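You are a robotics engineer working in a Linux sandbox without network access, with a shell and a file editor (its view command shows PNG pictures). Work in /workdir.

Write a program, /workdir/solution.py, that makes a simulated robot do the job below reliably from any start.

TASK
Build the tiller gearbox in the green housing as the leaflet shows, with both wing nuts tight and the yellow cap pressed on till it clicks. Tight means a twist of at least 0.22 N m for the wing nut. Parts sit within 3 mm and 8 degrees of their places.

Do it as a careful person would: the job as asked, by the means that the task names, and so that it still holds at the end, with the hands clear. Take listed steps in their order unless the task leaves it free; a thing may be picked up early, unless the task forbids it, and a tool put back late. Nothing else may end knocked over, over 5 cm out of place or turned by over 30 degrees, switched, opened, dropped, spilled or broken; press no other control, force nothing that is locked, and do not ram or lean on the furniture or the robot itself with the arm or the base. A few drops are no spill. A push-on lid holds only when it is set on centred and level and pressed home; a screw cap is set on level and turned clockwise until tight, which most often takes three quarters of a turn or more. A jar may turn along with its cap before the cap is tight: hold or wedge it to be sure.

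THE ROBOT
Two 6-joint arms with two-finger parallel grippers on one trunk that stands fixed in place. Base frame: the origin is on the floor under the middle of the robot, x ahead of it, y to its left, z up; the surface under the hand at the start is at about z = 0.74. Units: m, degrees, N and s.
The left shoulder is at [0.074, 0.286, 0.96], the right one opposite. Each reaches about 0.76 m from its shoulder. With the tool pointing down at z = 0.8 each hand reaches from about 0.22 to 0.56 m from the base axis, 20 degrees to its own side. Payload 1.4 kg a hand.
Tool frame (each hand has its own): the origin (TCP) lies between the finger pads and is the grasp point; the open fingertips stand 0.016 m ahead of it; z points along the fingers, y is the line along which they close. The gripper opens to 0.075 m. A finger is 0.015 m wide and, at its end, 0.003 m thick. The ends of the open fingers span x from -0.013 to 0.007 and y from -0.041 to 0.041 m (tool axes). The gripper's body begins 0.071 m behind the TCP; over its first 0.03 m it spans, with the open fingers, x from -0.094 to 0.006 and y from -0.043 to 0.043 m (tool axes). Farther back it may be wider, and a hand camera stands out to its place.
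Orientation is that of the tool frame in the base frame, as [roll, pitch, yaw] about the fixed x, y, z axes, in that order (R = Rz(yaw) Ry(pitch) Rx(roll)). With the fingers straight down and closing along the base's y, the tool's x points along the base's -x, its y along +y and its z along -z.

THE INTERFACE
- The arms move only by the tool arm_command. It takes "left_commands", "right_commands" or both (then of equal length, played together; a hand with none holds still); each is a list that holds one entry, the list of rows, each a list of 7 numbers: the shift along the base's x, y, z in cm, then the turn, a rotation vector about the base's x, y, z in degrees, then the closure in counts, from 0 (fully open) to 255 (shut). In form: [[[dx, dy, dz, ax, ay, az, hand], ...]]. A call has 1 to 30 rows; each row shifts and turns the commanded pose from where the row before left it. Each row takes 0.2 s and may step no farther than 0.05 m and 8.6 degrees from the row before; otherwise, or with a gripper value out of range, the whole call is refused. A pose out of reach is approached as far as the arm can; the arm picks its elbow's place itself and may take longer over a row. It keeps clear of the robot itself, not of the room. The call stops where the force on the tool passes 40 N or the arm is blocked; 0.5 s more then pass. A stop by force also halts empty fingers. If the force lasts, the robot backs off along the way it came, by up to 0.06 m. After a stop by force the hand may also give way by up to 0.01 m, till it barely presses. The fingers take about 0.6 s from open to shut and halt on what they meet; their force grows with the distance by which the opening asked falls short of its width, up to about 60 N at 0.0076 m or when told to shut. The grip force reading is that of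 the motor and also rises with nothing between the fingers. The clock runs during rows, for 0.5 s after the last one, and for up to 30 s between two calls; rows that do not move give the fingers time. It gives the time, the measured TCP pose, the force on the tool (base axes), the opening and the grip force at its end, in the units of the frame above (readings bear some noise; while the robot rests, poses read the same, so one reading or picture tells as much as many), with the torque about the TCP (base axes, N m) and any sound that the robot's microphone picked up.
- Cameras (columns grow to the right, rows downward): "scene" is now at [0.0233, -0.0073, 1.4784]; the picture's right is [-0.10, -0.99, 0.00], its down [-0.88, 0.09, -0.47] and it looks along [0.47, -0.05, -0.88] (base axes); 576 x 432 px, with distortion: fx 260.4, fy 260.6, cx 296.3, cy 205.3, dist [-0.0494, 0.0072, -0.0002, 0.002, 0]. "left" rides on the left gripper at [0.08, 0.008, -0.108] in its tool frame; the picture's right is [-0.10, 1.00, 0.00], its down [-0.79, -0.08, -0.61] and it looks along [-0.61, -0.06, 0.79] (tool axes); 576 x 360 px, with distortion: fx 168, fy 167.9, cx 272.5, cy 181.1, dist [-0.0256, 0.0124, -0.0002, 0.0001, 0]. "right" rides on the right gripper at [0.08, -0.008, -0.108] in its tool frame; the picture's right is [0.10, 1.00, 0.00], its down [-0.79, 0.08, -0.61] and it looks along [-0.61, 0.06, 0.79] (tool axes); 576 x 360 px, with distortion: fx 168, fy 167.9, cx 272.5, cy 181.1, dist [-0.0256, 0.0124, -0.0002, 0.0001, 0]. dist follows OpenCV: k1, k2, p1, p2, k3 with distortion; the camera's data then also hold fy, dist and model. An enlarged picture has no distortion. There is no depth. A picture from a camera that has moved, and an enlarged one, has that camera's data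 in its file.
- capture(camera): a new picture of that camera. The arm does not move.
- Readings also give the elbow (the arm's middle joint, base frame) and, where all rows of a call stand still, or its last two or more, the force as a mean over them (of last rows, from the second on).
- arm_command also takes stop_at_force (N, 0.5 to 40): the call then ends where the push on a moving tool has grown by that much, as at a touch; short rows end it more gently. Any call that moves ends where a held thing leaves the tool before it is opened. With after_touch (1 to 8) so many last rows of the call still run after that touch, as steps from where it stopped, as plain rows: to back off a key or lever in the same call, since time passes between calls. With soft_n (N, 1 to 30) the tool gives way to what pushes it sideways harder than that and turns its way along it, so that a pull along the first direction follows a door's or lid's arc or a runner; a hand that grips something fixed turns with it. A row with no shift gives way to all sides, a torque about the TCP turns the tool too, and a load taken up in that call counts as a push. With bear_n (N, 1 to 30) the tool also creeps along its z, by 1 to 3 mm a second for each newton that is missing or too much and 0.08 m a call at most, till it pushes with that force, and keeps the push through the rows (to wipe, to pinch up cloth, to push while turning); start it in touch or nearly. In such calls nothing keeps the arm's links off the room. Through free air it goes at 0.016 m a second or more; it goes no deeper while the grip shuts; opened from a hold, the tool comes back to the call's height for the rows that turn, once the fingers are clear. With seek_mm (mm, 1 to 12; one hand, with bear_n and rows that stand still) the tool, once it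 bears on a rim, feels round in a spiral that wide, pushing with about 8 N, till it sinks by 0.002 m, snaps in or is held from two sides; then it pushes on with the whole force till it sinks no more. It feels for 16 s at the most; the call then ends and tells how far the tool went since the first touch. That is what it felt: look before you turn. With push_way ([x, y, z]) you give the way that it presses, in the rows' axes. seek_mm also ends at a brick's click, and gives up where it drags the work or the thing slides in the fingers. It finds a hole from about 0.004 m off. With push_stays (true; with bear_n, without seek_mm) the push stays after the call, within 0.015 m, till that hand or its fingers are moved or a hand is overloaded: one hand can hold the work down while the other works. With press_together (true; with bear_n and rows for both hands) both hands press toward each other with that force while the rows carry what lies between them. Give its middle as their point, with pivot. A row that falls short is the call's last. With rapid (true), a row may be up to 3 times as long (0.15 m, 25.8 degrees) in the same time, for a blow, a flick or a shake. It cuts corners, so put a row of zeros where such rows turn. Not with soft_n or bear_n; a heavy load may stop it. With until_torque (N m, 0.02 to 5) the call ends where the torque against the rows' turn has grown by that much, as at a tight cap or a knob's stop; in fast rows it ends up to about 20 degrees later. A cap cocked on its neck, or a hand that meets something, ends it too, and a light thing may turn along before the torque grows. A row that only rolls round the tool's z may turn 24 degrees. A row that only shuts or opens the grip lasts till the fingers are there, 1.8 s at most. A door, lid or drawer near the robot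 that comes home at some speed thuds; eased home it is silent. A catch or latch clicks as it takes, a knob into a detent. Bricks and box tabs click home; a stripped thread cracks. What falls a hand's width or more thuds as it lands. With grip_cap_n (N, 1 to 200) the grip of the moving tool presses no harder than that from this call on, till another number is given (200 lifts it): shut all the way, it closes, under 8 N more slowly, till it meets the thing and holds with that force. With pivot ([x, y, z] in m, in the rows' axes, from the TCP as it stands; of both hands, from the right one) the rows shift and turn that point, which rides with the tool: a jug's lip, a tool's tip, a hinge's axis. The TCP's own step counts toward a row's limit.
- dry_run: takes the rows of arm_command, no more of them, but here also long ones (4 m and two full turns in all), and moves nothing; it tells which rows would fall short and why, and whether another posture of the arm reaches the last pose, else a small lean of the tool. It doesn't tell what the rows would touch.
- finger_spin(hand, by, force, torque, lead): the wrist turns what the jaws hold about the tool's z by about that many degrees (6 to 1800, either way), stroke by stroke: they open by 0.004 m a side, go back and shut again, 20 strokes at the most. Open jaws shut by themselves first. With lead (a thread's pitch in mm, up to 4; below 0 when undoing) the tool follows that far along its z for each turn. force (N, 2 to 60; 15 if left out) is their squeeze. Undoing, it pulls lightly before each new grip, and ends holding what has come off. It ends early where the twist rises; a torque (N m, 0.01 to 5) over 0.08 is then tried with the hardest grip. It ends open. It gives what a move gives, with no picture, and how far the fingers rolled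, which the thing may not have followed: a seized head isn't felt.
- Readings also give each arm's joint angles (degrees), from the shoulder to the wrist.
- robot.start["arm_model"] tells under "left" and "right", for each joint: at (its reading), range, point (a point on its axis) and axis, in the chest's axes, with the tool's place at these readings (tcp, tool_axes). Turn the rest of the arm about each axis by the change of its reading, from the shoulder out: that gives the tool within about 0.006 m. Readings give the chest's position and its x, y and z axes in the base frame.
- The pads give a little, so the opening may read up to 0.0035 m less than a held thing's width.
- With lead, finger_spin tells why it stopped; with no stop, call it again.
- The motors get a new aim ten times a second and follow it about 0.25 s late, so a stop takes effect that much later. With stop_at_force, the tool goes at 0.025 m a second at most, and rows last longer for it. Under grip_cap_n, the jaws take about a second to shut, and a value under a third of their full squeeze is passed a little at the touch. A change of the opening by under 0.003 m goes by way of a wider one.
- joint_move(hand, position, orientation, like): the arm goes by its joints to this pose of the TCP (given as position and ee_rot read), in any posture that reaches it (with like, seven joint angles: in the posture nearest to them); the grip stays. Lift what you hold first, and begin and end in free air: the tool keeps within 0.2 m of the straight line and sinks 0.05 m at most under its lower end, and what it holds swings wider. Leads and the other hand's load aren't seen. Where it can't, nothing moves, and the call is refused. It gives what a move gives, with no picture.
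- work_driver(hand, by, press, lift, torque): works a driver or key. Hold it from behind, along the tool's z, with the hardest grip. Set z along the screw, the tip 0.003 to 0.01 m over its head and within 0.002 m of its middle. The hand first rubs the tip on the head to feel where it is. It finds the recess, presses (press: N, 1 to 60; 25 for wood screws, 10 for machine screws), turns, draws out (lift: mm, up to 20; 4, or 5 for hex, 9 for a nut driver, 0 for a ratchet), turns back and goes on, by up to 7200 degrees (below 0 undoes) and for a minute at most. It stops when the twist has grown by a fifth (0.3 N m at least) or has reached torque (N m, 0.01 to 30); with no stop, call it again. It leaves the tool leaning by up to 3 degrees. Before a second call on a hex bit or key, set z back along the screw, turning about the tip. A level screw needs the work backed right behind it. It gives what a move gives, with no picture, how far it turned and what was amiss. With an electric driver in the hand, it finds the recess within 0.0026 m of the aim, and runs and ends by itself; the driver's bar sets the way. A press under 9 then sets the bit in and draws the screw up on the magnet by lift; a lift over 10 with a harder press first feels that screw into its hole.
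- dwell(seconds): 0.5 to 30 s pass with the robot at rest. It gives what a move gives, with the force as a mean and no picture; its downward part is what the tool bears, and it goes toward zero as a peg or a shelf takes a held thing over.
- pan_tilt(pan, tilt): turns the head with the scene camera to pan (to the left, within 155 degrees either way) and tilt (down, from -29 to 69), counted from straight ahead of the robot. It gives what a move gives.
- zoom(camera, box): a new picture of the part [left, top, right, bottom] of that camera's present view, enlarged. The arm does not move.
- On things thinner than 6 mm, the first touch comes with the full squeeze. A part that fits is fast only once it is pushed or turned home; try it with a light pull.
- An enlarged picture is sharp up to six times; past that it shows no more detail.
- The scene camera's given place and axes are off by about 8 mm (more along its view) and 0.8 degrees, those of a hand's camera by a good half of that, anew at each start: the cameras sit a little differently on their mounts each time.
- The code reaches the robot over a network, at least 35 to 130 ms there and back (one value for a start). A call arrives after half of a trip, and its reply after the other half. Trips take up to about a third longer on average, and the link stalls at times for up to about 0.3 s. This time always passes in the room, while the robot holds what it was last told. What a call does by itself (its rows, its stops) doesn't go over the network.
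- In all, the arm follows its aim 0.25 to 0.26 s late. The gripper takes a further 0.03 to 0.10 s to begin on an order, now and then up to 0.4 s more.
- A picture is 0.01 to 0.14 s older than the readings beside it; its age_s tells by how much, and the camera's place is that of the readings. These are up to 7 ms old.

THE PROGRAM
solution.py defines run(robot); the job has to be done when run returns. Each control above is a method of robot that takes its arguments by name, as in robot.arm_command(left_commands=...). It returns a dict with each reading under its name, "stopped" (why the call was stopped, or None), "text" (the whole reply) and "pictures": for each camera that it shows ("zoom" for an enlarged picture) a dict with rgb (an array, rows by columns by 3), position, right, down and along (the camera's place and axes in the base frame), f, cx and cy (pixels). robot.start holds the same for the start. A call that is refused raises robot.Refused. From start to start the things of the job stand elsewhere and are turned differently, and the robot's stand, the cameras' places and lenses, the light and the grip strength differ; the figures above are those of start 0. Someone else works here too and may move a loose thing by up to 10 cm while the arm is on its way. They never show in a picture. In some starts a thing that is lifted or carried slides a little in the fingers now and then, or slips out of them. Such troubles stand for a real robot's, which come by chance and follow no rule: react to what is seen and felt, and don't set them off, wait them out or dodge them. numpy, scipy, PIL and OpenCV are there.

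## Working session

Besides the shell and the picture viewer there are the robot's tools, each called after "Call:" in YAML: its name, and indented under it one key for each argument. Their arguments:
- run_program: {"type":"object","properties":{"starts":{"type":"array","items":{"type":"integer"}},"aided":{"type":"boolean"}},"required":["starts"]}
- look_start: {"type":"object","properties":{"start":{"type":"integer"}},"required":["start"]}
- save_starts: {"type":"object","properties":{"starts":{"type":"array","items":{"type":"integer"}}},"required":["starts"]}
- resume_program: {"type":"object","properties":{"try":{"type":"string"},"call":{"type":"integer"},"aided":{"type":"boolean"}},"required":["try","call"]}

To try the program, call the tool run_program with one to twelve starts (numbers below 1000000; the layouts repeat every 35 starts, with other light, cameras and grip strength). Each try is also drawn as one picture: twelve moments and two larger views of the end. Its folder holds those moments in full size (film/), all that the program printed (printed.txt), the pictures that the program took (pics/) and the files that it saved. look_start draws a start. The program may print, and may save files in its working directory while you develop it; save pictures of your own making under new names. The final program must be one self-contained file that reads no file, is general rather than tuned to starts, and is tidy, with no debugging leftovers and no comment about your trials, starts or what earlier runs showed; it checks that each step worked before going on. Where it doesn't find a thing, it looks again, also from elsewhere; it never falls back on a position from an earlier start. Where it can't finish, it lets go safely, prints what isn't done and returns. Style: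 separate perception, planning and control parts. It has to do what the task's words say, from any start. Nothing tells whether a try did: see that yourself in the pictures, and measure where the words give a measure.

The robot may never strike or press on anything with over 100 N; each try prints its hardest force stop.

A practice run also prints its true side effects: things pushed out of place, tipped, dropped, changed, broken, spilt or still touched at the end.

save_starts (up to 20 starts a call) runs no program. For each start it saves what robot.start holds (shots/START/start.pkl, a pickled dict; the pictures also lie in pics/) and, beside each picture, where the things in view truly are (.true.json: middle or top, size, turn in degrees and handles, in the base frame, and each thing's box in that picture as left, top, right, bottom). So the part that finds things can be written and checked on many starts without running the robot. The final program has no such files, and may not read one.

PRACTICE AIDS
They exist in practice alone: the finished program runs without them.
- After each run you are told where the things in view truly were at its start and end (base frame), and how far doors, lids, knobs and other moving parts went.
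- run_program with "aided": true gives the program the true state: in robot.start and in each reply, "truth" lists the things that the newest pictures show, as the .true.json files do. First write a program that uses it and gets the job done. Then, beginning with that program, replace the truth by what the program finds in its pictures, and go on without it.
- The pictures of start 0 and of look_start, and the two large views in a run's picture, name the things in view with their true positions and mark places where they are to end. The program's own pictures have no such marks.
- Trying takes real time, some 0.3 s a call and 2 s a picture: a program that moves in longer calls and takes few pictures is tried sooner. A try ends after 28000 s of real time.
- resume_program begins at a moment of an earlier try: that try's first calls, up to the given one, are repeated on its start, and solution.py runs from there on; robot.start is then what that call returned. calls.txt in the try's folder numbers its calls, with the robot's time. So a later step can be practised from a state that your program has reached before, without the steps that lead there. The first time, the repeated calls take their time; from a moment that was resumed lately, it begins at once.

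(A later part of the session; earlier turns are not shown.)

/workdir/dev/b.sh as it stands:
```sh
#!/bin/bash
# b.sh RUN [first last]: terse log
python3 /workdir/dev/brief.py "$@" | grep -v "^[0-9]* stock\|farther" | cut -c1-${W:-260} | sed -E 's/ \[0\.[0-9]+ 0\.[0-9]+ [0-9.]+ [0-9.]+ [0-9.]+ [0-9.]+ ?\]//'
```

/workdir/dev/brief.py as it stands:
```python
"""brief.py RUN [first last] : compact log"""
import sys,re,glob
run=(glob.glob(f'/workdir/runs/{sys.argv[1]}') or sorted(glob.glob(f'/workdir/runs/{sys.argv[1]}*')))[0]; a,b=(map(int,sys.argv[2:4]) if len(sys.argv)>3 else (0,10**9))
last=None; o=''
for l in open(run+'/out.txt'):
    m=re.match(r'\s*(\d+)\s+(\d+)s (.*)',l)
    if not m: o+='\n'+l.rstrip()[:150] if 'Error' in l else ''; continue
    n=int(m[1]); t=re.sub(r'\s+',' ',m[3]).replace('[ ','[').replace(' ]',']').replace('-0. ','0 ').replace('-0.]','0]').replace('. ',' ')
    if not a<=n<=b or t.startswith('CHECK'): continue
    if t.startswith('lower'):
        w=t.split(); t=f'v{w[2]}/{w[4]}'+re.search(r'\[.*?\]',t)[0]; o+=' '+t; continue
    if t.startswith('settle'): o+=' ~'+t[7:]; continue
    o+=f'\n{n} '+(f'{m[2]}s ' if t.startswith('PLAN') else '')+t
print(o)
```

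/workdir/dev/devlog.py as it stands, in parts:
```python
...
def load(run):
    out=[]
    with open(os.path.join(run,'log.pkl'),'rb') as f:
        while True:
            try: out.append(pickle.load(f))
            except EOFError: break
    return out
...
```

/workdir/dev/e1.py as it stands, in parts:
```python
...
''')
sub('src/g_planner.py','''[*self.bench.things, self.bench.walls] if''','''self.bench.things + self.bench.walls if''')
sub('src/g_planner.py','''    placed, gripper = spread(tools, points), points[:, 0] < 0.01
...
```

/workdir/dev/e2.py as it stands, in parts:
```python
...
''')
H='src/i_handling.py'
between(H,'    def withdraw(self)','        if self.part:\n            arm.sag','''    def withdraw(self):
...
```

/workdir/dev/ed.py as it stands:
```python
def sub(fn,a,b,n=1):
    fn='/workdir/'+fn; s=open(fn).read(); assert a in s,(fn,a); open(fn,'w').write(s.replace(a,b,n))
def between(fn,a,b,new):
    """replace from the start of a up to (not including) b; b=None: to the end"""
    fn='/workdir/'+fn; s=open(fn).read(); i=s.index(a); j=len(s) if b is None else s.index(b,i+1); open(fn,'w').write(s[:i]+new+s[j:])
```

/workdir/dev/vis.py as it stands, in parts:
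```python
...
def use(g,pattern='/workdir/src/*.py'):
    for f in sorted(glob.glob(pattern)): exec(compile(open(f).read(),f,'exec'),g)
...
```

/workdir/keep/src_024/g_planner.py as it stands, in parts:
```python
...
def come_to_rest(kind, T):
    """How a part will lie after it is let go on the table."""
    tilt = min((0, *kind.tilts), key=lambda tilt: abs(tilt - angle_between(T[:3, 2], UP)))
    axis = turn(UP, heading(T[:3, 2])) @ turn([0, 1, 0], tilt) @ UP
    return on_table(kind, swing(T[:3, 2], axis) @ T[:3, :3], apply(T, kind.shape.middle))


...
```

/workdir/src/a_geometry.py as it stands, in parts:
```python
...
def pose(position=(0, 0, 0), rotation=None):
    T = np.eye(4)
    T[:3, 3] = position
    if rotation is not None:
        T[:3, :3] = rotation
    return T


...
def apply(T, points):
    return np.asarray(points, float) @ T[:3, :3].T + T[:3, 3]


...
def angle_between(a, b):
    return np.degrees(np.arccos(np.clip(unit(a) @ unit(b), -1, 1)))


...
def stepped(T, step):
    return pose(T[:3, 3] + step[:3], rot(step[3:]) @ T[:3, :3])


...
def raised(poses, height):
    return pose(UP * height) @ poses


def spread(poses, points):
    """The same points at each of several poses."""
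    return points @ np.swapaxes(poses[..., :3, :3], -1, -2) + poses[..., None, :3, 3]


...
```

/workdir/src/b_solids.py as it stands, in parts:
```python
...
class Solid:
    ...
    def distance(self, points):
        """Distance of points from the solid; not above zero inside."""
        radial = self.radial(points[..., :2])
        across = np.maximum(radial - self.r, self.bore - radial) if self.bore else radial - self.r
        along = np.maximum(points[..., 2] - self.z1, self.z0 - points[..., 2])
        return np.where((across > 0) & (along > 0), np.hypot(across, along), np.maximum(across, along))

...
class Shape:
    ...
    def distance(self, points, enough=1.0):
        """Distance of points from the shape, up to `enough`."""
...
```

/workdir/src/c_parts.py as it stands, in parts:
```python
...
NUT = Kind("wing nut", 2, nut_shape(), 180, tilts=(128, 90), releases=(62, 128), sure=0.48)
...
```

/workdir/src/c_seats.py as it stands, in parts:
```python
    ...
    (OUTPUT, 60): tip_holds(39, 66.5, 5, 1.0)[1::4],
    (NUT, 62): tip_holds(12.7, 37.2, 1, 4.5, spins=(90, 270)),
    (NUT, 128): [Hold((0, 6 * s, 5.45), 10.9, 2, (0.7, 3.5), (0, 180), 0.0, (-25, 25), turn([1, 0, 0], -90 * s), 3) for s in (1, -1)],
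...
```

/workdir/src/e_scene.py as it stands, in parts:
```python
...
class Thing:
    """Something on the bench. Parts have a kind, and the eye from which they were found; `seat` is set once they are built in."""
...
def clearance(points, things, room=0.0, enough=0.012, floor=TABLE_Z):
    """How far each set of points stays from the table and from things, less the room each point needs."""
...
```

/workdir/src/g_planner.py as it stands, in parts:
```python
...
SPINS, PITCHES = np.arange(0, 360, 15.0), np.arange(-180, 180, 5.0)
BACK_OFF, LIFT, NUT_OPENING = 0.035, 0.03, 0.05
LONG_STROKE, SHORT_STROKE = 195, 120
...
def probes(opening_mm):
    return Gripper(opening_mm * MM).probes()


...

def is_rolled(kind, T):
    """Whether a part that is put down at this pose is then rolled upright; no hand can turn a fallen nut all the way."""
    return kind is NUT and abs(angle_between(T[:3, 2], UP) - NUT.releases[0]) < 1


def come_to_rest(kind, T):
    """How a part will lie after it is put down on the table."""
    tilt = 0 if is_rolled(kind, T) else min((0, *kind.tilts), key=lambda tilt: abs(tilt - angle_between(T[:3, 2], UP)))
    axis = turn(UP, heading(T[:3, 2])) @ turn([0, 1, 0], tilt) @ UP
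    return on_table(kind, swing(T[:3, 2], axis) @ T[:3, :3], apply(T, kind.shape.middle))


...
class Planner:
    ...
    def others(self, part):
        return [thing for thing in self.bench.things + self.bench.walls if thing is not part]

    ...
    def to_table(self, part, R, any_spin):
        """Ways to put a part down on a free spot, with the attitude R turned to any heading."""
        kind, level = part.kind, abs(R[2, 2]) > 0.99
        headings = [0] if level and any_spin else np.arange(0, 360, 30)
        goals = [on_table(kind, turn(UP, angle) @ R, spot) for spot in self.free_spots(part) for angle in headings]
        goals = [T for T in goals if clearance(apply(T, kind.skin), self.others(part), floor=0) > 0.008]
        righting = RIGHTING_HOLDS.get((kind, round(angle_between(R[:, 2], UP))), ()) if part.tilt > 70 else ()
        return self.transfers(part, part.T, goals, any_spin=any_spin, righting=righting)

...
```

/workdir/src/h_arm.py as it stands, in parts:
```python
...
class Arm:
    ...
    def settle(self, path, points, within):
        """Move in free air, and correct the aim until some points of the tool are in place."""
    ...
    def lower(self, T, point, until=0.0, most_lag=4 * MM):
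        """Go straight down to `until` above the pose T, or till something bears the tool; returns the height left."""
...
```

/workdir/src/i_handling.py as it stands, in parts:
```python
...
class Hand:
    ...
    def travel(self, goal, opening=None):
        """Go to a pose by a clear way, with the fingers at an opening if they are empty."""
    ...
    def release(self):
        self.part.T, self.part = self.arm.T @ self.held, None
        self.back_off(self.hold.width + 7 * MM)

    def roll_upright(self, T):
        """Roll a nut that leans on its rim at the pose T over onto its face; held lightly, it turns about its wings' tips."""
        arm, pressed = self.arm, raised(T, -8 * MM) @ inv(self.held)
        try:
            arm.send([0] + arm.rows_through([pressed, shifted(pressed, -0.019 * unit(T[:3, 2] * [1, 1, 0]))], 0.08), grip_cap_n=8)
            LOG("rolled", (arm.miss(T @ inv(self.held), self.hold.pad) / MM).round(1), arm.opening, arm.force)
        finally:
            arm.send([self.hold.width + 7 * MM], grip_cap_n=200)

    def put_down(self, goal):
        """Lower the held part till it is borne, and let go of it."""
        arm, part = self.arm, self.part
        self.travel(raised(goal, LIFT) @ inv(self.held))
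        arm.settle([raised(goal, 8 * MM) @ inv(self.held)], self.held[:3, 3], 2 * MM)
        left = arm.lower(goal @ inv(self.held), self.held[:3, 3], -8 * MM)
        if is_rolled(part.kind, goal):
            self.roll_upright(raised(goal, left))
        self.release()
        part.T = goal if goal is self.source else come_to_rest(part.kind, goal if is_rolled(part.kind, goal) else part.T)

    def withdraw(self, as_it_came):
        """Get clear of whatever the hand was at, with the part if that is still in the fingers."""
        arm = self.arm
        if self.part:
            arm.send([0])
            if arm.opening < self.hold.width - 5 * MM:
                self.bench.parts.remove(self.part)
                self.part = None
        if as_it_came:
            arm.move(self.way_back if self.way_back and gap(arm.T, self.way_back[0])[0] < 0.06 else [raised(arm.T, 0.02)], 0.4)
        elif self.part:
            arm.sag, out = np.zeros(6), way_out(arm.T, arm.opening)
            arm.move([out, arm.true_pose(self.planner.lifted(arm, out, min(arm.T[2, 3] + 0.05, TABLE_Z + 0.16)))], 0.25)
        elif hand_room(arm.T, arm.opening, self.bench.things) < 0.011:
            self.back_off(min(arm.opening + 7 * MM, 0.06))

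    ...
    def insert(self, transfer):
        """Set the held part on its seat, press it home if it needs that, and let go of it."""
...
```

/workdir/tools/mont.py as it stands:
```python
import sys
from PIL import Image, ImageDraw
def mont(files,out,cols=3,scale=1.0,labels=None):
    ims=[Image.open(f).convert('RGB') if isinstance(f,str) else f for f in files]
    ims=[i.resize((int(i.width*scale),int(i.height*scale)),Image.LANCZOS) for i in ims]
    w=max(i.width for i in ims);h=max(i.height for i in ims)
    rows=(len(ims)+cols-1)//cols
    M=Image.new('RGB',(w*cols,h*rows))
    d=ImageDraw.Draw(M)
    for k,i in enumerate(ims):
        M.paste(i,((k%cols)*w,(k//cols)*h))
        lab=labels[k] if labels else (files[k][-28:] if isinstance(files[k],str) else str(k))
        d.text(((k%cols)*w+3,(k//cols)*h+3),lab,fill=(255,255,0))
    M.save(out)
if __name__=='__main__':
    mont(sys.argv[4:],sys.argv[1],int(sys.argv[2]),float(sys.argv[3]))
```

Call:
resume_program:
  try: "036_start3"
  call: 65

```text
start 3: the program ran to its end; ended at 517 s after 204 calls; force stops 0; side effects: none; picture: runs/053_start3/film.png
truly, at the start (base frame, m): flanged bush middle [0.577, -0.163, 0.751], turned 148.0 degrees; flanged bush middle [0.42, -0.213, 0.76], turned -21.0 degrees; flanged bush middle [0.238, 0.105, 0.751], turned -171.0 degrees; input pinion middle [0.273, -0.276, 0.789], turned 74.0 degrees; double gear middle [0.562, 0.056, 0.772], turned -11.0 degrees; output gear middle [0.325, -0.099, 0.784], turned 46.0 degrees; dowel pin middle [0.227, 0.029, 0.752], turned 83.0 degrees; dowel pin middle [0.208, -0.032, 0.752], turned 30.0 degrees; red housing gasket middle [0.3, 0.33, 0.758], turned -90.0 degrees; gear cover middle [0.493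, 0.335, 0.761], turned -106.0 degrees; wing nut middle [0.285, 0.033, 0.749], turned -97.0 degrees; wing nut middle [0.287, 0.127, 0.749], turned 48.0 degrees; yellow blanking cap middle [0.646, -0.269, 0.745], turned -89.0 degrees; gearbox leaflet middle [0.733, 0.053, 0.873], turned -86.0 degrees
truly, at the end (base frame, m): flanged bush middle [0.577, -0.163, 0.751], turned 148.0 degrees; flanged bush middle [0.42, -0.213, 0.76], turned -21.0 degrees; flanged bush middle [0.238, 0.105, 0.751], turned -171.0 degrees; input pinion middle [0.273, -0.276, 0.789], turned 74.0 degrees; double gear middle [0.562, 0.056, 0.772], turned -11.0 degrees; output gear middle [0.26, 0.18, 0.784], turned -107.0 degrees; dowel pin middle [0.227, 0.029, 0.752], turned 83.0 degrees; dowel pin middle [0.208, -0.032, 0.752], turned 30.0 degrees; red housing gasket middle [0.3, 0.33, 0.758], turned -90.0 degrees; gear cover middle [0.493, 0.335, 0.761], turned -106.0 degrees; wing nut middle [0.302, 0.1, 0.749], turned -101.0 degrees; wing nut middle [0.298, -0.067, 0.749], turned -156.0 degrees; yellow blanking cap middle [0.646, -0.269, 0.745], turned -89.0 degrees; gearbox leaflet middle [0.733, 0.053, 0.873], turned -86.0 degrees
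At the left wing nut: the wing nut is not where it was seen.
At the left wing nut: the fingers missed the wing nut.
At the left wing nut: the wing nut is not where it was seen.
At the left wing nut: the wing nut has slipped out of the fingers.
)
         ~~^^
  File "solution.py", line 20, in <lambda>
    h.guarded(lambda: g['run'](robot))
                      ~~~~~~~~^^^^^^^
  File "/workdir/src/j_job.py", line 123, in run
    while left and job.fill(left[0]):
                   ~~~~~~~~^^^^^^^^^
  File "/workdir/src/j_job.py", line 111, in fill
    LOG("TROUBLE", seat.name, trouble)
    ~~~^^^^^^^^^^^^^^^^^^^^^^^^^^^^^^^
  File "solution.py", line 16, in LOG
    if n[0]>=OPT.get('troubles',3): raise Abort('too many troubles')
                                    ^^^^^^^^^^^^^^^^^^^^^^^^^^^^^^^^
<run_path>.Abort: too many troubles
```

```bash
cd /workdir; W=220 dev/b.sh 053_start3 | head -70; grep stock runs/053_start3/out.txt | sed -E 's/(gasket|cover|dowel|bush|cap|input pinion|double gear) [^;]*;//g' | cut -c1-250
```

```text
7 calibrate 0.81 [2.6 -2.2 -1.7]
10 calibrate 0.93 [2 -6 -1.3]
17 housing [0.423 0.029 0.74] -90.1 leaflet 0.77 [-0.025 0.306 0.13] 3
34 36s PLAN left wing nut left cost 93.4 wing nut [0.278 0.125 0.748] lean 1 [0.37 0.475 0.753]
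36 fix 0.78 1062 [-11.3 2.4 -0.8 -0.3 2 -0.3]
38 fix 0.80 913 [0.2 -0.4 0.7 0 0 0.]
40 fix 0.78 829 [0 3.7 0.1 0.1 -0.3 0.1]
40 53s PLAN left wing nut left cost 93.4 wing nut [0.278 0.125 0.748] lean 1 [0.37 0.475 0.753]
42 find wing nut 0.60 210 [0.8 -2.3 0.1 -3.3 -1.9 -1.2] ~[1.8 -0.9 -1.8] ~[0.8 -0.4 0.]
45 gripped 10.5 of 10.9
47 held wing nut 0.69 110 [-0.9 0 1.7 -2.2 -1 -0.1]
53 PUT [0.37 0.475 0.753]
53 80s PLAN left wing nut left cost 15.1 wing nut [0.366 0.479 0.747] lean 28 [0.303 -0.013 0.747]
55 find wing nut 0.45 248 [-0.6 4.6 -1.2 1.3 -1.4 -0.4] ~[0.6 -1.8 -2.5] ~[0 -0.2 -1.4]
58 gripped 36.4 of 37.2
60 held wing nut 0.44 237 [2.8 0.4 2 1.1 -2.8 1.8]
67 rolled [-4.5 -6.5 0.8] 0.0371 [0.2 -1.7 0.6]
69 PUT [0.303 -0.013 0.747]
69 110s PLAN left wing nut left cost 1.1 wing nut [0.303 -0.021 0.749] lean 0 
71 find wing nut 0.20 273 [5.2 -3.9 -4.5 -0.4 -0.1 -4.8]
71 TROUBLE left wing nut the wing nut is not where it was seen
89 141s PLAN left wing nut right cost 52.4 wing nut [0.307 -0.024 0.748] lean 31 [0.355 -0.426 0.747]
91 fix 0.83 1049 [-10.1 9.4 1.9 2.4 1.8 -2.1]
93 fix 0.83 881 [2.6 -0.4 1.4 0 0 -0.5]
95 fix 0.79 832 [1.9 -1.6 -0.5 -0.3 -0.3 0]
95 155s PLAN left wing nut right cost 48.5 wing nut [0.307 -0.024 0.748] lean 31 [0.263 -0.053 0.747]
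97 find wing nut 0.42 144 [-2.2 5.2 -1.5 5.1 2.7 -2.4]
99 find wing nut 0.58 48 [1.9 -0.4 -0.7 5.1 2.8 0.1] ~[-23.8 -21.6 -21.7] ~[-23.3 -22.3 -20.5] ~[-23.2 -20.5 -19.7] ~[-15.4 -14.1 -11.3]
103 gripped 55.1 of 37.2
104 TROUBLE left wing nut the fingers missed the wing nut
126 confirm wing nut [0.307 -0.024 0.748] t131 0.41 0.63
126 scanned [0.307 -0.024 0.748] []
126 237s PLAN left wing nut right cost 4.9 output gear [0.323 -0.096 0.772] lean 14 [0.303 -0.081 0.74]
128 find output gear 0.59 464 [-1.8 -2.5 0.9 -0.2 -0.1 0.3] ~[0.1 -0.8 -1.4]
130 gripped 11.5 of 11.9
133 held output gear 0.59 420 [-0.2 0.1 -0.2 0.1 0.1 0]
140 PUT [0.303 -0.081 0.74]
140 266s PLAN left wing nut left cost 3.0 output gear [0.303 -0.081 0.785] lean 10 [0.263 0.179 0.74]
145 find output gear 0.64 449 [0.5 0.4 1.8 -0.3 -0.5 -0.1] ~[1.7 -1.2 -1.6] ~[1.3 -0.3 -0.4] ~[0 -0.2 -0.6]
149 gripped 11.2 of 11.9
152 held output gear 0.64 372 [0.5 0.1 0.6 -0.2 -0.7 -0.6]
159 PUT [0.263 0.179 0.74]
159 303s PLAN left wing nut right cost 29.1 wing nut [0.307 -0.024 0.748] lean 41 [0.303 -0.073 0.747]
163 find wing nut 0.60 265 [-0.9 2.3 -0.1 -4.9 1.7 -1.6] ~[-1.6 -2.2 -1.2] ~[-0.5 -1.8 -0.5] ~[-0.6 -1 -0.5]
167 gripped 36.4 of 37.2
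169 held wing nut 0.51 250 [-1.4 0.4 1.9 1.2 1.8 -0.7]
174 rolled [-0.7 -13.5 0.2] 0.037 [-1.1 -2.2 0.6]
176 PUT [0.303 -0.073 0.747]
176 333s PLAN left wing nut left cost 7.6 wing nut [0.303 -0.081 0.749] lean 5 
180 find wing nut 0.22 269 [2.5 2.9 5.3 -4.2 -1.7 0.9]
180 TROUBLE left wing nut the wing nut is not where it was seen
198 375s PLAN left wing nut right cost 28.8 wing nut [0.307 -0.079 0.748] lean 26 [0.299 -0.008 0.747]
200 find wing nut 0.52 248 [-1.6 0.3 -0.7 -2.6 4.3 1.6] ~[-1.1 -2.6 -0.8] ~[-0.2 -0.7 -0.7]
203 gripped 36.3 of 37.2
204 TROUBLE left wing nut the wing nut has slipped out of the fingers
204 Traceback (most recent call last):
  34   32s stock   wing nut 0.64 [0.288 0.032 0.75 ] t1;     output gear 0.61 [ 0.327 -0.1    0.785] t1;     wing nut 0.73 [0.278 0.125 0.748] t91;
  89  138s stock   wing nut 0.64 [0.305 0.098 0.75 ] t1;     output gear 0.61 [ 0.327 -0.1    0.785] t1;     wing nut 0.51 [ 0.307 -0.024  0.748] t131;
 124  213s stock   wing nut 0.65 [0.305 0.098 0.75 ] t1;         output gear 0.49 [ 0.323 -0.096  0.772] t49;
 198  362s stock   wing nut 0.65 [0.305 0.098 0.75 ] t1;    output gear 0.69 [0.263 0.179 0.785] t0;      wing nut 0.54 [ 0.307 -0.079  0.748] t131;
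```

```bash
cd /workdir; awk '($1>=60 && $1<=71)||($1>=169 && $1<=177)' runs/053_start3/out.txt | cut -c1-160; sed -n 1,3p runs/053_start3/calls.txt; tail -2 runs/053_start3/calls.txt; grep -n "NUT\b" src/c_parts.py; grep -n -B1 -A8 "def wing_nut\|NUT_SHAPE" src/c_parts.py | head -50; cat dev/t24.py
```

```text
  60   88s held wing nut 0.44 237 [ 2.8  0.4  2.   1.1 -2.8  1.8]
  60   88s    farther -0.1 doubted 0.09
  63   99s settle [ 6.1 -1.9  0.2]
  64  101s settle [-0. -1.  0.]
  65  103s lower left 2.0 level 1.0 [0.1 0.3] [ 0.7 -0.6 -0.3]
  66  106s lower left 0.9 level -6.0 [-1.8  3. ] [0.3 1.7 3.2]
  67  108s rolled [-4.5 -6.5  0.8] 0.0371 [ 0.2 -1.7  0.6]
  69  109s PUT [ 0.303 -0.013  0.747]
  69  110s PLAN left wing nut left cost 1.1 wing nut [ 0.303 -0.021  0.749] lean 0 
  71  113s find wing nut 0.20 273 [ 5.2 -3.9 -4.5 -0.4 -0.1 -4.8]
  71  113s TROUBLE left wing nut the wing nut is not where it was seen
 169  316s held wing nut 0.51 250 [-1.4  0.4  1.9  1.2  1.8 -0.7]
 169  316s    farther 2.2 doubted 0.29
 171  320s settle [-0.6 -0.7 -1.9]
 172  321s lower left 4.8 level 2.9 [-1.5 -1. ] [ 1.9  1.8 -0.6]
 173  321s lower left 0.7 level -4.1 [-1.5 -1.1] [1.1 0.2 1.7]
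 174  323s rolled [ -0.7 -13.5   0.2] 0.037 [-1.1 -2.2  0.6]
 176  324s PUT [ 0.303 -0.073  0.747]
 176  333s PLAN left wing nut left cost 7.6 wing nut [ 0.303 -0.081  0.749] lean 5 
1 3.2 s arm_command
2 4.3 s dwell
3 4.4 s zoom
268 515.7 s arm_command
269 517.0 s arm_command
144:NUT = Kind("wing nut", 2, nut_shape(), 180, tilts=(128, 90), releases=(62, 128), sure=0.48)
147:SMALL_KINDS, LARGE_KINDS = (CAP, BUSH, OUTPUT, DOUBLE, PINION, NUT, DOWEL), (GASKET, COVER)
"""fallen nuts at random places: is there a chain to the seat?"""
from t3 import *
g['LOG']=lambda *a:None
rng=np.random.default_rng(int(sys.argv[1])); kind=g[sys.argv[2]]; seat=[s for s in SEATS if s.kind is kind][0]
for k in range(int(sys.argv[3])):
    s=int(rng.choice([0,1,3,5,8,9,12,13,14])); b,arms=bench_for(s); pl=Planner(b,arms)
    for st in SEATS[:SEATS.index(seat)]:
        ps=b.loose_of(st.kind)
        if ps: ps[0].T,ps[0].seat=b.housing.T@st.T,st
    part=b.loose_of(kind)[0]; b.parts=[p for p in b.parts if p is part or p.seat or p.kind is not kind]
    while True:
        tilt=rng.choice(kind.tilts); spot=apply(b.housing.T,(rng.uniform(-0.25,0.42),rng.uniform(-0.18,0.12),0))
        T=on_table(kind,turn(UP,rng.uniform(0,360))@turn([0,1,0],tilt)@turn(UP,70 if tilt==90 else 90),spot)
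        if b.fixed[1].shape.distance(apply(inv(b.fixed[1].T),spot[None]+[0,0,0.004]))[0]<0: T=raised(T,0.009)
        if clearance(apply(T,kind.skin)+[0,0,0.002],pl.others(part))>0.001: break
    part.T=T; o=[f'{s} {spot[:2].round(2)} t{tilt} h{heading(T[:3,2]):.0f}']; t0=time.time()
    for _ in range(6):
        t=pl.next_move(seat)
        if not t: o.append('NONE'); break
        lean=lambda T:np.degrees(np.arccos(-(T@t.grip)[2,2]))
        o.append(f'{t.part.kind.name[:3]}:{t.arm.side[0]}{t.cost:.0f}/{lean(t.part.T):.0f}/{lean(t.goal):.0f}'+(f'w{t.hold.width*1e3:.0f}' if t.hold else 'DRAG')+('' if t.seat else f'->t{angle_between(t.goal[:3,2],UP):.0f}'))
        if t.seat: break
        t.part.T=come_to_rest(t.part.kind,t.goal) if t.hold else t.goal
    print(*o,f'{time.time()-t0:.0f}s',flush=True)
```

```bash
cd /workdir; cat src/c_parts.py src/c_robot.py
```

```text
# The housing's frame lies on the table under its middle, with x from the input shaft to the output shaft.
PLATE_Z, BOSS_Z, RIM_Z, STUD_Z = 7.9, 27.9, 44.2, 77.9
SHAFT_X = (-50.05, -8.05, 37.95)
STUD_X, DOWEL_Y = 96.0, 55.0
RIM_HALF, RIM_R, RIM_BORE = (47.8, 9.8), 39.1, 30.2
GASKET_THICKNESS = 1.5
BOARD_Z = 9.0


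def lugs(z0, z1, stud_bore, dowel_bore, edges):
    solids = []
    for s in (1, -1):
        solids += [Solid(9.8, z0, z1, (s * STUD_X, 0), bore=stud_bore, edges=edges),
                   Solid(9.8, z0, z1, (0, s * DOWEL_Y), bore=dowel_bore, edges=edges),
                   Solid(0.2, z0, z1, (s * 88, 0), (3, 9.6), edges=""),
                   Solid(0.2, z0, z1, (0, s * 47.5), (9.6, 1.8), edges="")]
    return solids


def housing_shape():
    solids = [Solid(RIM_R, 34.4, RIM_Z, half=RIM_HALF, bore=RIM_BORE, edges="tbij"),
              Solid(RIM_R - 3, PLATE_Z, 34.4, half=RIM_HALF, bore=RIM_BORE, edges=""),
              Solid(RIM_BORE, PLATE_Z, 13, half=RIM_HALF, edges=""), Solid(0.5, 0, PLATE_Z, half=(121.2, 69.0), edges="t")]
    solids += [Solid(13.45, 13, BOSS_Z, (x, 0), bore=9.45, edges="ti") for x in SHAFT_X]
    for s in (1, -1):
        solids += [Solid(3.95, RIM_Z, STUD_Z - 1.5, (s * STUD_X, 0), edges="s"),
                   Solid(2.9, RIM_Z, STUD_Z, (s * STUD_X, 0), edges="t"),
                   Solid(8.9, PLATE_Z, 34.4, (s * STUD_X, 0), edges=""),
                   Solid(8.9, PLATE_Z, 34.4, (0, s * DOWEL_Y), edges="")]
        solids += [Solid(5.4, PLATE_Z, 12, (s * 111, y), edges="t") for y in (59, -59)]
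    return Shape(solids + lugs(34.4, RIM_Z, 0, 5.25, "tbi"), 2.5)


def gasket_shape():
    band = Solid(RIM_R, 0, GASKET_THICKNESS, half=RIM_HALF, bore=RIM_BORE, edges="ti")
    return Shape([band] + lugs(0, GASKET_THICKNESS, 4.5, 5.4, "ti"), 2.0)


def cover_shape():
    solids = [Solid(RIM_R, 0, 5.4, half=RIM_HALF, edges="tb"),
              Solid(34.4, 5.4, 23.1, half=(47.4, 9.35), edges="t"),
              Solid(13.8, 23.1, 43, (SHAFT_X[1], 0), bore=6.55)]
    solids += [Solid(11.4, 23.1, 28.2, (x, 0), bore=6.45, edges="tbi") for x in SHAFT_X[::2]]
    for s in (1, -1):
        solids += [Solid(9.35, 0, 23.2, (s * STUD_X, 0), bore=4.5),
                   Solid(9.8, 0, 5.4, (0, s * DOWEL_Y), bore=5.4, edges="tbi")]
    return Shape(solids, 2.0)


def teeth(count, z0, z1):
    """The edges of a gear's teeth; the first tooth points along x."""
    root, tip = count - 2.8, count + 1.6
    outline = [(turn(UP, 360 * k / count) @ [x, y, 0])[:2] for k in range(count)
               for x, y in ((root, -1.8), (tip, -0.45), (tip, 0.45), (root, 1.8))]
    return plate_edges(outline + outline[:1], pose((0, 0, z0)), z1 - z0, range(1, 4 * count, 4))


def gear_shape(height, wheels, hub=(), toothed=0):
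    """A shaft with wheels given as teeth, bottom and top. The teeth of one wheel are drawn, or all wheels plain."""
    solids = [Solid(5.95, 3.5, height - 3.5, edges="sT"), Solid(3.9, 0, height, edges="tb"),
              Solid(5.95, wheels[-1][2], wheels[-1][2] + 1, edges="b")]
    solids += [Solid(count + 0.6, z0, z1, edges="tbs" if toothed is None else "") for count, z0, z1 in wheels]
    return Shape(solids + list(hub), 1.5, () if toothed is None else teeth(*wheels[toothed]))


def nut_shape():
    wing = [(8, 3.2), (12.1, 4.3), (18.6, 12.7), (17.5, 19), (12, 19), (6.8, 10.9)]
    bore = [turn(UP, angle) @ [4.3, 0, 0] for angle in range(0, 361, 12)]
    lines = [(a, b, -UP, -UP) for a, b in zip(bore, bore[1:])]
    for angle in (0, 180):
        lines += plate_edges(wing, pose(rotation=turn(UP, angle)) @ pose((0, 1.75, 0), turn([1, 0, 0], 90)), 3.5, (3, 4))
    wings = [Solid(0.1, z0, z1, (s * x, 0), (half, 1.6), edges="") for s in (1, -1)
             for x, half, z0, z1 in ((10, 2.5, 5, 13), (14.8, 2.6, 11.5, 18.9))]
    return Shape([Solid(8, 0, 10.9, bore=4.3)] + wings, 0.8, lines)


def screwed_plate(x, y):
    screws = [Solid(3.7, BOARD_Z, BOARD_Z + 1, (a * (x - 7), b * (y - 7)), edges="t") for a in (1, -1) for b in (1, -1)]
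    return [Solid(0.5, 0, BOARD_Z, half=(x - 0.5, y - 0.5), edges="t")] + screws


def board_shape():
    sleeves = [Solid(13, BOARD_Z, 29, (x, 90.5), bore=6.7) for x in (-95, -15, 85)]
    sleeves += [Solid(12, BOARD_Z, 17, (x, -4.8), bore=5.7) for x in (10, 70)]
    return Shape(screwed_plate(124.7, 134.8) + sleeves, 2.5)


def rack_shape():
    rails = [Solid(0.2, BOARD_Z, 17, (x, 0), (4.3, 59.5), edges="t") for x in (-45, 45)]
    return Shape(screwed_plate(75, 64.8) + rails, 2.5)


# Round steel things on the housing that look like a dowel's end: the studs and the bolts.
DECOYS = np.array([(s * x, y, z) for s in (1, -1) for x, y, z in
                   ((STUD_X, 0, STUD_Z), (STUD_X, 0, STUD_Z - 10), (111, 59, 12), (111, -59, 12))]) * MM
HOUSING, BOARD, RACK = housing_shape(), board_shape(), rack_shape()
LEAFLET = Shape([Solid(0.5, -4, 0, half=(209.5, 148), edges="t")], 5)
ROBOT = Shape([Solid(1, 105, 130, half=(155, 445))] + [Solid(60, 130, 270, (60, y)) for y in (300, -300)], 50)
# The room that the arms leave between a gripper and the robot's plate; the walls and the stock along them.
ROBOT_MARGIN = Shape([Solid(17, 89, 146, half=(155, 445))], 50)
SIDE_WALL, BACK_WALL, STOCK = (Shape([Solid(1, 0, height, half=half)], 200)
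                               for height, half in ((900, (100, 600)), (900, (700, 100)), (130, (700, 100))))


class Kind:
    """A kind of part. Its frame has z along its axis and its origin at the end that is down in the gearbox.

    period: the turn about the axis after which it looks the same, 0 if it is round. tilts: how its axis can lean
    when it rests on the table other than upright; slants: and when it leans on something. releases: the tilts
    at which it can be let go on its way to standing upright. plain: a shape without teeth, to search coarse
    pictures with. sure: the score from which a find is taken for real.
    """

    def __init__(self, name, count, shape, period=0, tilts=(), slants=(), releases=(), plain=None, sure=0.53, colour="steel"):
        self.name, self.count, self.shape, shape.colour = name, count, shape, colour
        self.period, self.tilts, self.slants, self.releases = period, tilts, slants, releases
        self.plain, self.sure, self.skin = plain or shape, sure, shape.skin(3 * MM)

    def alike(self, T, reference):
        """Of all poses in which the part looks as it does at T, the one nearest to a reference."""
        spin = spin_between(T, reference)
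        return T @ spun(round(spin / self.period) * self.period if self.period else spin)


def gear_kind(name, tilts, slants, *measures):
    return Kind(name, 1, gear_shape(*measures), 360 / measures[1][0][0], tilts, slants, tilts[:-1], gear_shape(*measures, toothed=None), 0.46)


DOUBLE_WHEELS = [(30, 20, 30), (14, 30, 44)]
BUSH = Kind("bush", 3, Shape([Solid(12.48, 21, 21.5, bore=7.5, edges="ti"), Solid(12.9, 20.3, 21, bore=7, edges="t"),
                              Solid(12.88, 13.9, 20.3, bore=6.32, edges="bis"), Solid(8.9, 1.2, 13.9, bore=6.32, edges="bs"),
                              Solid(8.0, 0.1, 1.2, bore=6.4, edges="j")], 1.0),
            tilts=(180, 76), slants=(25,), releases=(100,), colour="yellow")
PINION = gear_kind("input pinion", (99,), (66, 80), 81, [(12, 20, 30.2)])
DOUBLE = gear_kind("double gear", (53, 127), (36, 20, 70), 65, DOUBLE_WHEELS)
OUTPUT = gear_kind("output gear", (60, 122), (45, 25, 75), 89, [(32, 34, 44)], [Solid(10, 20, 34, edges="bs")])
DOUBLE_TOP = gear_shape(65, DOUBLE_WHEELS, toothed=1)
DOWEL = Kind("dowel", 2, Shape([Solid(4.97, 2, 22, edges="sTB"), Solid(3.85, 0.1, 23.9, edges="tb")], 0.7),
             tilts=(90,), slants=(60,))
GASKET = Kind("gasket", 1, gasket_shape(), 180, colour="red")
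COVER = Kind("cover", 1, cover_shape(), 360, colour="green")
NUT = Kind("wing nut", 2, nut_shape(), 180, tilts=(128, 90), releases=(62, 128), sure=0.48)
CAP = Kind("cap", 1, Shape([Solid(16.9, 0.3, 10.5, edges="tbs"), Solid(16.2, 10.5, 11.2, edges="t")], 1.0),
           tilts=(180, 90), slants=(22,), releases=(22, 100), colour="yellow")
SMALL_KINDS, LARGE_KINDS = (CAP, BUSH, OUTPUT, DOUBLE, PINION, NUT, DOWEL), (GASKET, COVER)


# The gripper in the tool's frame, in mm. Sections are given as z, the least x, and the finger's thickness.
TIP_Z, FRONT_X, FULL_OPENING = 16.0, 6.5, 75.2
FINGER = np.array([(TIP_Z, -5.0, 3.0), (-9, -28.5, 7.3), (-38, -58, 20.0), (-50, -94, 24.0), (-62, -94, 24.0)])
FINGER_OUTLINE = np.array([[(6.3, 3.62, 11.5), (6.3, 6.98, -8)], [(6.3, 8.24, -13), (6.3, 13.17, -25)],
                           [(3, 0.1, 16), (-4, 0.1, 16)], [(-8, 0.1, 12.58), (-18, 0.1, 1.58)],
                           [(6.45, 0.6, 15.5), (6.72, 2.6, 15.5)]])
HAND_BOXES = (((-94, -43, -95), (6.5, 43, -62)), ((-75, -31, -200), (-13, 31, -95)),
              ((68, -24, -137), (106, 24, -99)), ((-13, -14, -128), (68, 14, -116)))


class Gripper:
    """The fingers at one opening, with the hand behind them."""

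    middle, reach = np.zeros(3), 0.13

    def __init__(self, opening):
        self.inner = opening / MM / 2
        self.corners = [np.vstack([self.section(z, side) for z in ends]) * MM
                        for side in (1, -1) for ends in zip(FINGER[:, 0], FINGER[1:, 0])]
        self.corners.append(np.array(list(itertools.product(*zip(*HAND_BOXES[0])))) * MM)
        self.pieces = [ConvexHull(corners).equations for corners in self.corners]

    def section(self, z, side):
        """The four corners of a finger at one depth: front inner, front outer, back outer, back inner."""
        back, thickness = (np.interp(-z, -FINGER[:, 0], FINGER[:, k]) for k in (1, 2))
        inner, outer = side * self.inner, side * (self.inner + thickness)
        return np.array([(FRONT_X, inner, z), (FRONT_X, outer, z), (back, outer, z), (back, inner, z)])

    def hides(self, points, eye, skin=-0.5 * MM):
        hidden = np.zeros(len(points), bool)
        for planes in self.pieces:
            start, slope = points @ planes[:, :3].T + planes[:, 3] + skin, (eye - points) @ planes[:, :3].T
            t = -start / np.where(np.abs(slope) < 1e-12, 1e-12, slope)
            hidden |= np.where(slope < 0, t, 0).max(1).clip(0) < np.where(slope >= 0, t, 1).min(1)
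        return hidden

    def edges(self, eye):
        """The outline of the open fingers' ends as the hand camera sees it."""
        lines = [(line + [0, self.inner, 0]) * [1, side, 1] for side in (1, -1) for line in FINGER_OUTLINE]
        points = [np.linspace(a, b, 2 + int(np.linalg.norm(b - a) / 0.5)) for a, b in lines]
        return np.vstack(points) * MM, np.vstack([np.tile(unit(p[-1] - p[0]), (len(p), 1)) for p in points])

    def probes(self):
        """Points all over the surface, and the room that each one needs for the gaps between them."""
        rings = []
        for side in (1, -1):
            for z in (TIP_Z, 13, 10, 6, 2, -3, -8, -14, -21, -29, -38, -50, -62):
                rings.append(ring(self.section(z, side), 3.5 + (TIP_Z - z) * 0.12))
        for low, high in HAND_BOXES:
            for z in np.linspace(low[2], high[2], 2 + (high[2] - low[2]) // 30):
                rings.append(ring([(low[0], low[1], z), (high[0], low[1], z), (high[0], high[1], z), (low[0], high[1], z)], 16))
        points = np.vstack(rings)
        return points * MM, np.clip((TIP_Z - points[:, 2]) * 0.07, 0, 7) * MM


def ring(corners, step):
    corners = np.asarray(corners, float)
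    return np.vstack([np.linspace(a, b, 1 + int(np.linalg.norm(b - a) / step), endpoint=False)
                      for a, b in zip(corners, np.roll(corners, -1, 0))])
```

```bash
cd /workdir; python3 - <<'E'
import sys; sys.path.insert(0,'dev')
from ed import *
between('src/g_planner.py','def is_rolled(kind, T):','def come_to_rest','''def tips_upright(kind, T):
    """Whether a part is let go at this pose from just above the table; no hand can turn a fallen nut all the way."""
    return kind is NUT and abs(angle_between(T[:3, 2], UP) - NUT.releases[0]) < 1


''')
sub('src/g_planner.py','tilt = 0 if is_rolled(kind, T) else min(','tilt = min(')
sub('src/g_planner.py','''        goals = [T for T in goals if clearance(apply(T, kind.skin), self.others(part), floor=0) > 0.008]
        righting''','''        goals = [raised(T, LET_GO * tips_upright(kind, T)) for T in goals if clearance(apply(T, kind.skin), self.others(part), floor=0) > 0.008]
        righting''')
sub('src/g_planner.py','BACK_OFF, LIFT, NUT_OPENING = 0.035, 0.03, 0.05','BACK_OFF, LIFT, LET_GO, NUT_OPENING = 0.035, 0.03, 0.015, 0.05')
between('src/i_handling.py','    def roll_upright(self, T):','    def withdraw(self','''    def put_down(self, goal):
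        """Lower the held part till it is borne, or can tip onto its face, and let go of it."""
        arm, part = self.arm, self.part
        self.travel(raised(goal, LIFT) @ inv(self.held))
        if tips_upright(part.kind, goal):
            arm.settle([goal @ inv(self.held)], self.held[:3, 3], 3 * MM)
        else:
            arm.settle([raised(goal, 8 * MM) @ inv(self.held)], self.held[:3, 3], 2 * MM)
            arm.lower(goal @ inv(self.held), self.held[:3, 3], -8 * MM)
        self.release()
        part.T = goal if goal is self.source else come_to_rest(part.kind, part.T)

''')
sub('src/c_parts.py','releases=(62, 128)','releases=(38, 128)')
sub('src/c_seats.py','(NUT, 62)','(NUT, 38)')
E
cat dev/ed.py; sed -i 's/^rng=np.random/if len(sys.argv)>4: exec(sys.argv[4],g)\nrng=np.random/' dev/t24.py
(python3 dev/t24.py 1 NUT 5 "LET_GO=0.015" > /tmp/a.txt &) ; python3 dev/t24.py 1 NUT 5 "LET_GO=0.03" > /tmp/b.txt; sleep 5; cat /tmp/a.txt /tmp/b.txt
```

```text
def sub(fn,a,b,n=1):
    fn='/workdir/'+fn; s=open(fn).read(); assert a in s,(fn,a); open(fn,'w').write(s.replace(a,b,n))
def between(fn,a,b,new):
    """replace from the start of a up to (not including) b; b=None: to the end"""
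    fn='/workdir/'+fn; s=open(fn).read(); i=s.index(a); j=len(s) if b is None else s.index(b,i+1); open(fn,'w').write(s[:i]+new+s[j:])
8 [ 0.28 -0.35] t90 h-18 win:r93/10/39w11->t128 win:r75/38/38w11->t128 win:r75/38/38w11->t128 win:r75/38/38w11->t128 win:r75/38/38w11->t128 win:r75/38/38w11->t128 29s
8 [ 0.28 -0.35] t90 h-18 win:r93/10/39w11->t128 win:r20/33/57w37->t38 win:l3/5/5w37 6s
3 [0.47 0.26] t90 h-166 win:l93/10/39w11->t128 win:l22/43/47w37->t38 win:l2/5/5w16 4s
8 [ 0.33 -0.25] t90 h163 win:r93/10/39w11->t128 win:r43/38/52w37->t38 win:r6/0/0w16->t0 win:l2/5/5w16 10s
3 [0.3  0.01] t90 h94 win:l93/10/39w11->t128 win:l19/33/57w37->t38 win:l2/5/5w16 4s
1 [ 0.51 -0.31] t90 h-165 win:r13/25/37w37->t38 win:l2/5/5w16 1s
```

```bash
cd /workdir; pkill -f t24.py; sed -i 's/NUT_OPENING = 0.035, 0.03, 0.015, 0.05/NUT_OPENING = 0.035, 0.03, 0.03, 0.05/' src/g_planner.py; sed -i 's/"troubles": 4, "minutes": 7/"troubles": 2, "minutes": 5/' dev/opt.json
```

```text
(no output)
```

Call:
resume_program:
  try: "036_start3"
  call: 65

```text
start 3: the program ran to its end; ended at 219 s after 83 calls; force stops 0; side effects: gb nut1 is still touched; picture: runs/054_start3/film.png
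truly, at the start (base frame, m): flanged bush middle [0.577, -0.163, 0.751], turned 148.0 degrees; flanged bush middle [0.42, -0.213, 0.76], turned -21.0 degrees; flanged bush middle [0.238, 0.105, 0.751], turned -171.0 degrees; input pinion middle [0.273, -0.276, 0.789], turned 74.0 degrees; double gear middle [0.562, 0.056, 0.772], turned -11.0 degrees; output gear middle [0.325, -0.099, 0.784], turned 46.0 degrees; dowel pin middle [0.227, 0.029, 0.752], turned 83.0 degrees; dowel pin middle [0.208, -0.032, 0.752], turned 30.0 degrees; red housing gasket middle [0.3, 0.33, 0.758], turned -90.0 degrees; gear cover middle [0.493, 0.335, 0.761], turned -106.0 degrees; wing nut middle [0.285, 0.033, 0.749], turned -97.0 degrees; wing nut middle [0.287, 0.127, 0.749], turned 48.0 degrees; yellow blanking cap middle [0.646, -0.269, 0.745], turned -89.0 degrees; gearbox leaflet middle [0.733, 0.053, 0.873], turned -86.0 degrees
truly, at the end (base frame, m): flanged bush middle [0.577, -0.163, 0.751], turned 148.0 degrees; flanged bush middle [0.42, -0.213, 0.76], turned -21.0 degrees; flanged bush middle [0.238, 0.105, 0.751], turned -171.0 degrees; input pinion middle [0.273, -0.276, 0.789], turned 74.0 degrees; double gear middle [0.562, 0.056, 0.772], turned -11.0 degrees; output gear middle [0.303, -0.073, 0.773], turned 19.0 degrees; red housing gasket middle [0.3, 0.33, 0.758], turned -90.0 degrees; gear cover middle [0.493, 0.335, 0.761], turned -106.0 degrees; wing nut middle [0.285, 0.033, 0.749], turned -97.0 degrees; wing nut middle [0.421, 0.128, 0.847], turned -106.0 degrees; yellow blanking cap middle [0.646, -0.269, 0.745], turned -89.0 degrees; gearbox leaflet middle [0.733, 0.053, 0.873], turned -86.0 degrees
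 20, in <lambda>
    h.guarded(lambda: g['run'](robot))
                      ~~~~~~~~^^^^^^^
  File "/workdir/src/j_job.py", line 123, in run
    while left and job.fill(left[0]):
                   ~~~~~~~~^^^^^^^^^
  File "/workdir/src/j_job.py", line 108, in fill
    self.step(seat)
    ~~~~~~~~~^^^^^^
  File "/workdir/src/j_job.py", line 70, in step
    NutTurner(hand, plan).screw_on()
    ~~~~~~~~~~~~~~~~~~~~~~~~~~~~~~^^
  File "/workdir/src/i_handling.py", line 480, in screw_on
    self.start_thread()
    ~~~~~~~~~~~~~~~~~^^
  File "<string>", line 29, in start_thread
SystemError: done
```

```bash
cd /workdir; W=220 dev/b.sh 054_start3 | head -70; grep stock runs/054_start3/out.txt | sed -E 's/(gasket|cover|dowel|bush|cap|input pinion|double gear) [^;]*;//g' | cut -c1-250
```

```text
7 calibrate 0.81 [2.7 -2.3 -1.7]
10 calibrate 0.93 [2 -6.3 -1.]
17 housing [0.423 0.029 0.74] -90.1 leaflet 0.78 [-0.025 0.306 0.13] 3
34 35s PLAN left wing nut left cost 93.4 wing nut [0.278 0.125 0.748] lean 1 [0.37 0.475 0.753]
36 fix 0.79 1059 [-11.1 2.3 -1 -0.3 2 -0.3]
38 fix 0.79 915 [0 -0.3 0.8 0.1 0 0.]
40 fix 0.78 828 [0.1 3.8 0.1 0.1 -0.3 0.1]
40 48s PLAN left wing nut left cost 93.4 wing nut [0.278 0.125 0.748] lean 1 [0.37 0.475 0.753]
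42 find wing nut 0.61 168 [0.7 -2.1 -0.9 -0.5 -5.1 -0.9] ~[2.8 -0.2 -1.9] ~[0.4 -0.6 -0.2]
45 gripped 10.6 of 10.9
47 held wing nut 0.63 101 [1 0 -2.6 1.1 12 0.]
53 PUT [0.37 0.475 0.753]
53 67s PLAN left wing nut left cost 17.8 wing nut [0.367 0.479 0.747] lean 33 [0.303 -0.015 0.775]
55 find wing nut 0.45 248 [0.5 6.1 -3.8 1.6 -2.1 4.3] ~[1.9 -1.3 -4.] ~[1 -0.5 -4.2] ~[-0.4 -0.8 -4.] ~[-1.1 -0.8 -3.8]
60 gripped 36.3 of 37.2
63 held wing nut 0.43 244 [5.5 -0.2 -2.1 -0.1 -1.4 -1.1]
68 PUT [0.303 -0.015 0.775]
68 87s PLAN left wing nut left cost 1.1 wing nut [0.3 -0.021 0.749] lean 0 
70 find wing nut 0.60 272 [2.1 7.6 4.4 -0.8 -0.1 10.3]
70 90s PLAN left wing nut left cost 0.9 wing nut [0.302 -0.016 0.751] lean 1 
72 find wing nut 0.61 275 [1.2 1 2.2 0 0 0.3]
74 find wing nut 0.63 275 [-0.2 0.9 0.5 0 0.3 0.2] ~[5.8 -3.9 -1.2] ~[1.4 -0.6 -0.3] ~[0.7 0.7 -0.6]
78 gripped 15.1 of 16.0
80 held wing nut 0.52 229 [-1.9 0 2.6 0.7 -1.3 0.4]
82 held wing nut 0.47 228 [-0.5 0 0.6 -1 0.4 0.1]
83 fix 0.79 674 [1.1 -2.2 -0.5 -0.7 -0.4 0.]
83 AT STUD
83 Traceback (most recent call last):
SystemError: done
  34   31s stock   wing nut 0.64 [0.288 0.032 0.75 ] t1;     output gear 0.60 [ 0.327 -0.1    0.785] t1;     wing nut 0.73 [0.278 0.125 0.748] t91;
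```

```bash
cd /workdir; cat > dev/t26.py <<'E'
"""t26.py RUN x y KIND: nearest approach of the commanded hand to an upright part"""
import sys; sys.path.insert(0,'/workdir/dev')
import vis,devlog; vis.use(globals())
np.set_printoptions(precision=3,suppress=True)
L=devlog.load('/workdir/runs/'+sys.argv[1]); kind=globals()[sys.argv[4]]
th=Thing(kind.shape,pose((float(sys.argv[2]),float(sys.argv[3]),TABLE_Z+(float(sys.argv[5]) if len(sys.argv)>5 else 0))))
rd=lambda r,s: pose(r[s+'_position'],Rotation.from_euler('xyz',r[s+'_ee_rot'],degrees=True).as_matrix())
aim={}
for n,name,kw,r,dt in L:
    for s in ('left','right'):
        if s+'_position' in r and s not in aim: aim[s]=rd(r,s)
        if s+'_commands' in kw:
            P=[];T=aim[s]
            for row in kw[s+'_commands'][0]:
                T=stepped(T,np.r_[np.array(row[:3])/100,np.radians(row[3:6])]); P.append(T)
            aim[s]=rd(r,s) if r['stopped'] or 'out of reach' in r['text'] else T
            pts,room=probes(round(r[s+'_gripper_width']/MM))
            d=th.shape.distance(spread(inv(th.T)@np.array(P+[rd(r,s)]),pts))
            if d.min()<0.03:
                k,j=np.unravel_index(d.argmin(),d.shape); print(n,s,'row',k,'of',len(P),'%.1f'%(d.min()/MM),pts[j]/MM,(P+[rd(r,s)])[k][:3,3],'read-aim',(rd(r,s)[:3,3]-T[:3,3])/MM)
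E
python3 dev/t26.py 054_start3 0.325 -0.099 OUTPUT; echo; python3 dev/t26.py 053_start3 0.325 -0.099 OUTPUT | head -12
```

```text
69 left row 16 of 18 29.0 [-18.16  -21.908   2.   ] [ 0.297 -0.017  0.794] read-aim [-6.998  7.661  4.788]
75 left row 4 of 11 24.1 [ -1.406 -33.059 -29.   ] [ 0.303 -0.013  0.762] read-aim [-5.677  3.672  1.273]
76 left row 1 of 8 21.3 [ -1.406 -33.059 -29.   ] [ 0.307 -0.016  0.761] read-aim [-5.377  3.095  1.116]
77 left row 1 of 8 20.9 [ -1.406 -33.059 -29.   ] [ 0.308 -0.016  0.761] read-aim [-5.461  2.065  1.548]

70 left row 16 of 18 28.6 [-18.16  -22.408   2.   ] [ 0.3   -0.017  0.794] read-aim [-1.118  0.915  2.696]
72 left row 0 of 23 29.9 [-18.16  -22.408   2.   ] [ 0.298 -0.017  0.797] read-aim [-0.836  2.533  2.33 ]
96 right row 15 of 17 8.9 [  6.5   -30.634  -3.   ] [ 0.3   -0.049  0.788] read-aim [2.119 1.142 3.092]
98 right row 1 of 3 3.8 [  6.5   -28.667 -62.   ] [ 0.298 -0.045  0.782] read-aim [0.758 1.128 2.201]
100 right row 3 of 13 -1.0 [  6.5   -28.667 -78.5  ] [ 0.301 -0.038  0.767] read-aim [22.991 20.189 20.977]
101 right row 6 of 10 -5.0 [  6.5 -51.5 -62. ] [ 0.285 -0.043  0.745] read-aim [35.491 32.616 30.896]
102 right row 2 of 9 -5.0 [ -6.062 -51.5   -62.   ] [ 0.284 -0.043  0.738] read-aim [42.672 37.944 35.987]
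103 right row 2 of 8 -5.3 [  6.5 -51.5 -50. ] [ 0.272 -0.056  0.736] read-aim [40.545 36.564 31.747]
104 right row 1 of 12 -4.8 [  6.5 -51.5 -62. ] [ 0.289 -0.04   0.745] read-aim [ 0.542  1.86  -0.657]
105 right row 0 of 7 5.0 [  6.5   -14.333 -62.   ] [ 0.315 -0.038  0.791] read-aim [ 1.055  2.562 -1.   ]
106 right row 3 of 30 23.9 [ 6.5 30.  16. ] [ 0.34  -0.102  0.861] read-aim [ 1.34   1.431 -0.931]
127 right row 18 of 20 12.5 [  6.5 -14.5  16. ] [ 0.333 -0.07   0.83 ] read-aim [0.043 1.984 4.139]
```

```bash
cd /workdir; ls runs/054_start3/film; rm -f view/*; python3 tools/mont.py view/a.png 3 0.8 $(ls runs/054_start3/film/*.png | sed -n '7,12p'); python3 -c "
import cv2; print(cv2.imread('/workdir/view/a.png').shape)"; sed -n '125,148p' runs/054_start3/calls.txt | tr '\n' ';'
```

```text
00_94s.png
01_95s.png
02_101s.png
03_123s.png
04_130s.png
05_137s.png
06_154s.png
07_165s.png
08_175s.png
09_186s.png
10_210s.png
11_219s.png
(640, 1536, 3)
125 176.3 s arm_command;126 177.9 s arm_command;127 178.7 s arm_command;128 178.8 s zoom;129 185.7 s arm_command;130 190.4 s arm_command;131 193.2 s arm_command;132 195.4 s arm_command;133 197.5 s arm_command;134 201.8 s arm_command;135 201.9 s zoom;136 203.7 s arm_command;137 203.8 s zoom;138 204.7 s arm_command;139 204.7 s zoom;140 207.6 s arm_command;141 209.7 s arm_command;142 211.9 s arm_command;143 212.9 s arm_command;144 214.3 s arm_command;145 214.3 s zoom;146 218.4 s arm_command;147 218.5 s zoom;148 218.8 s zoom;
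```

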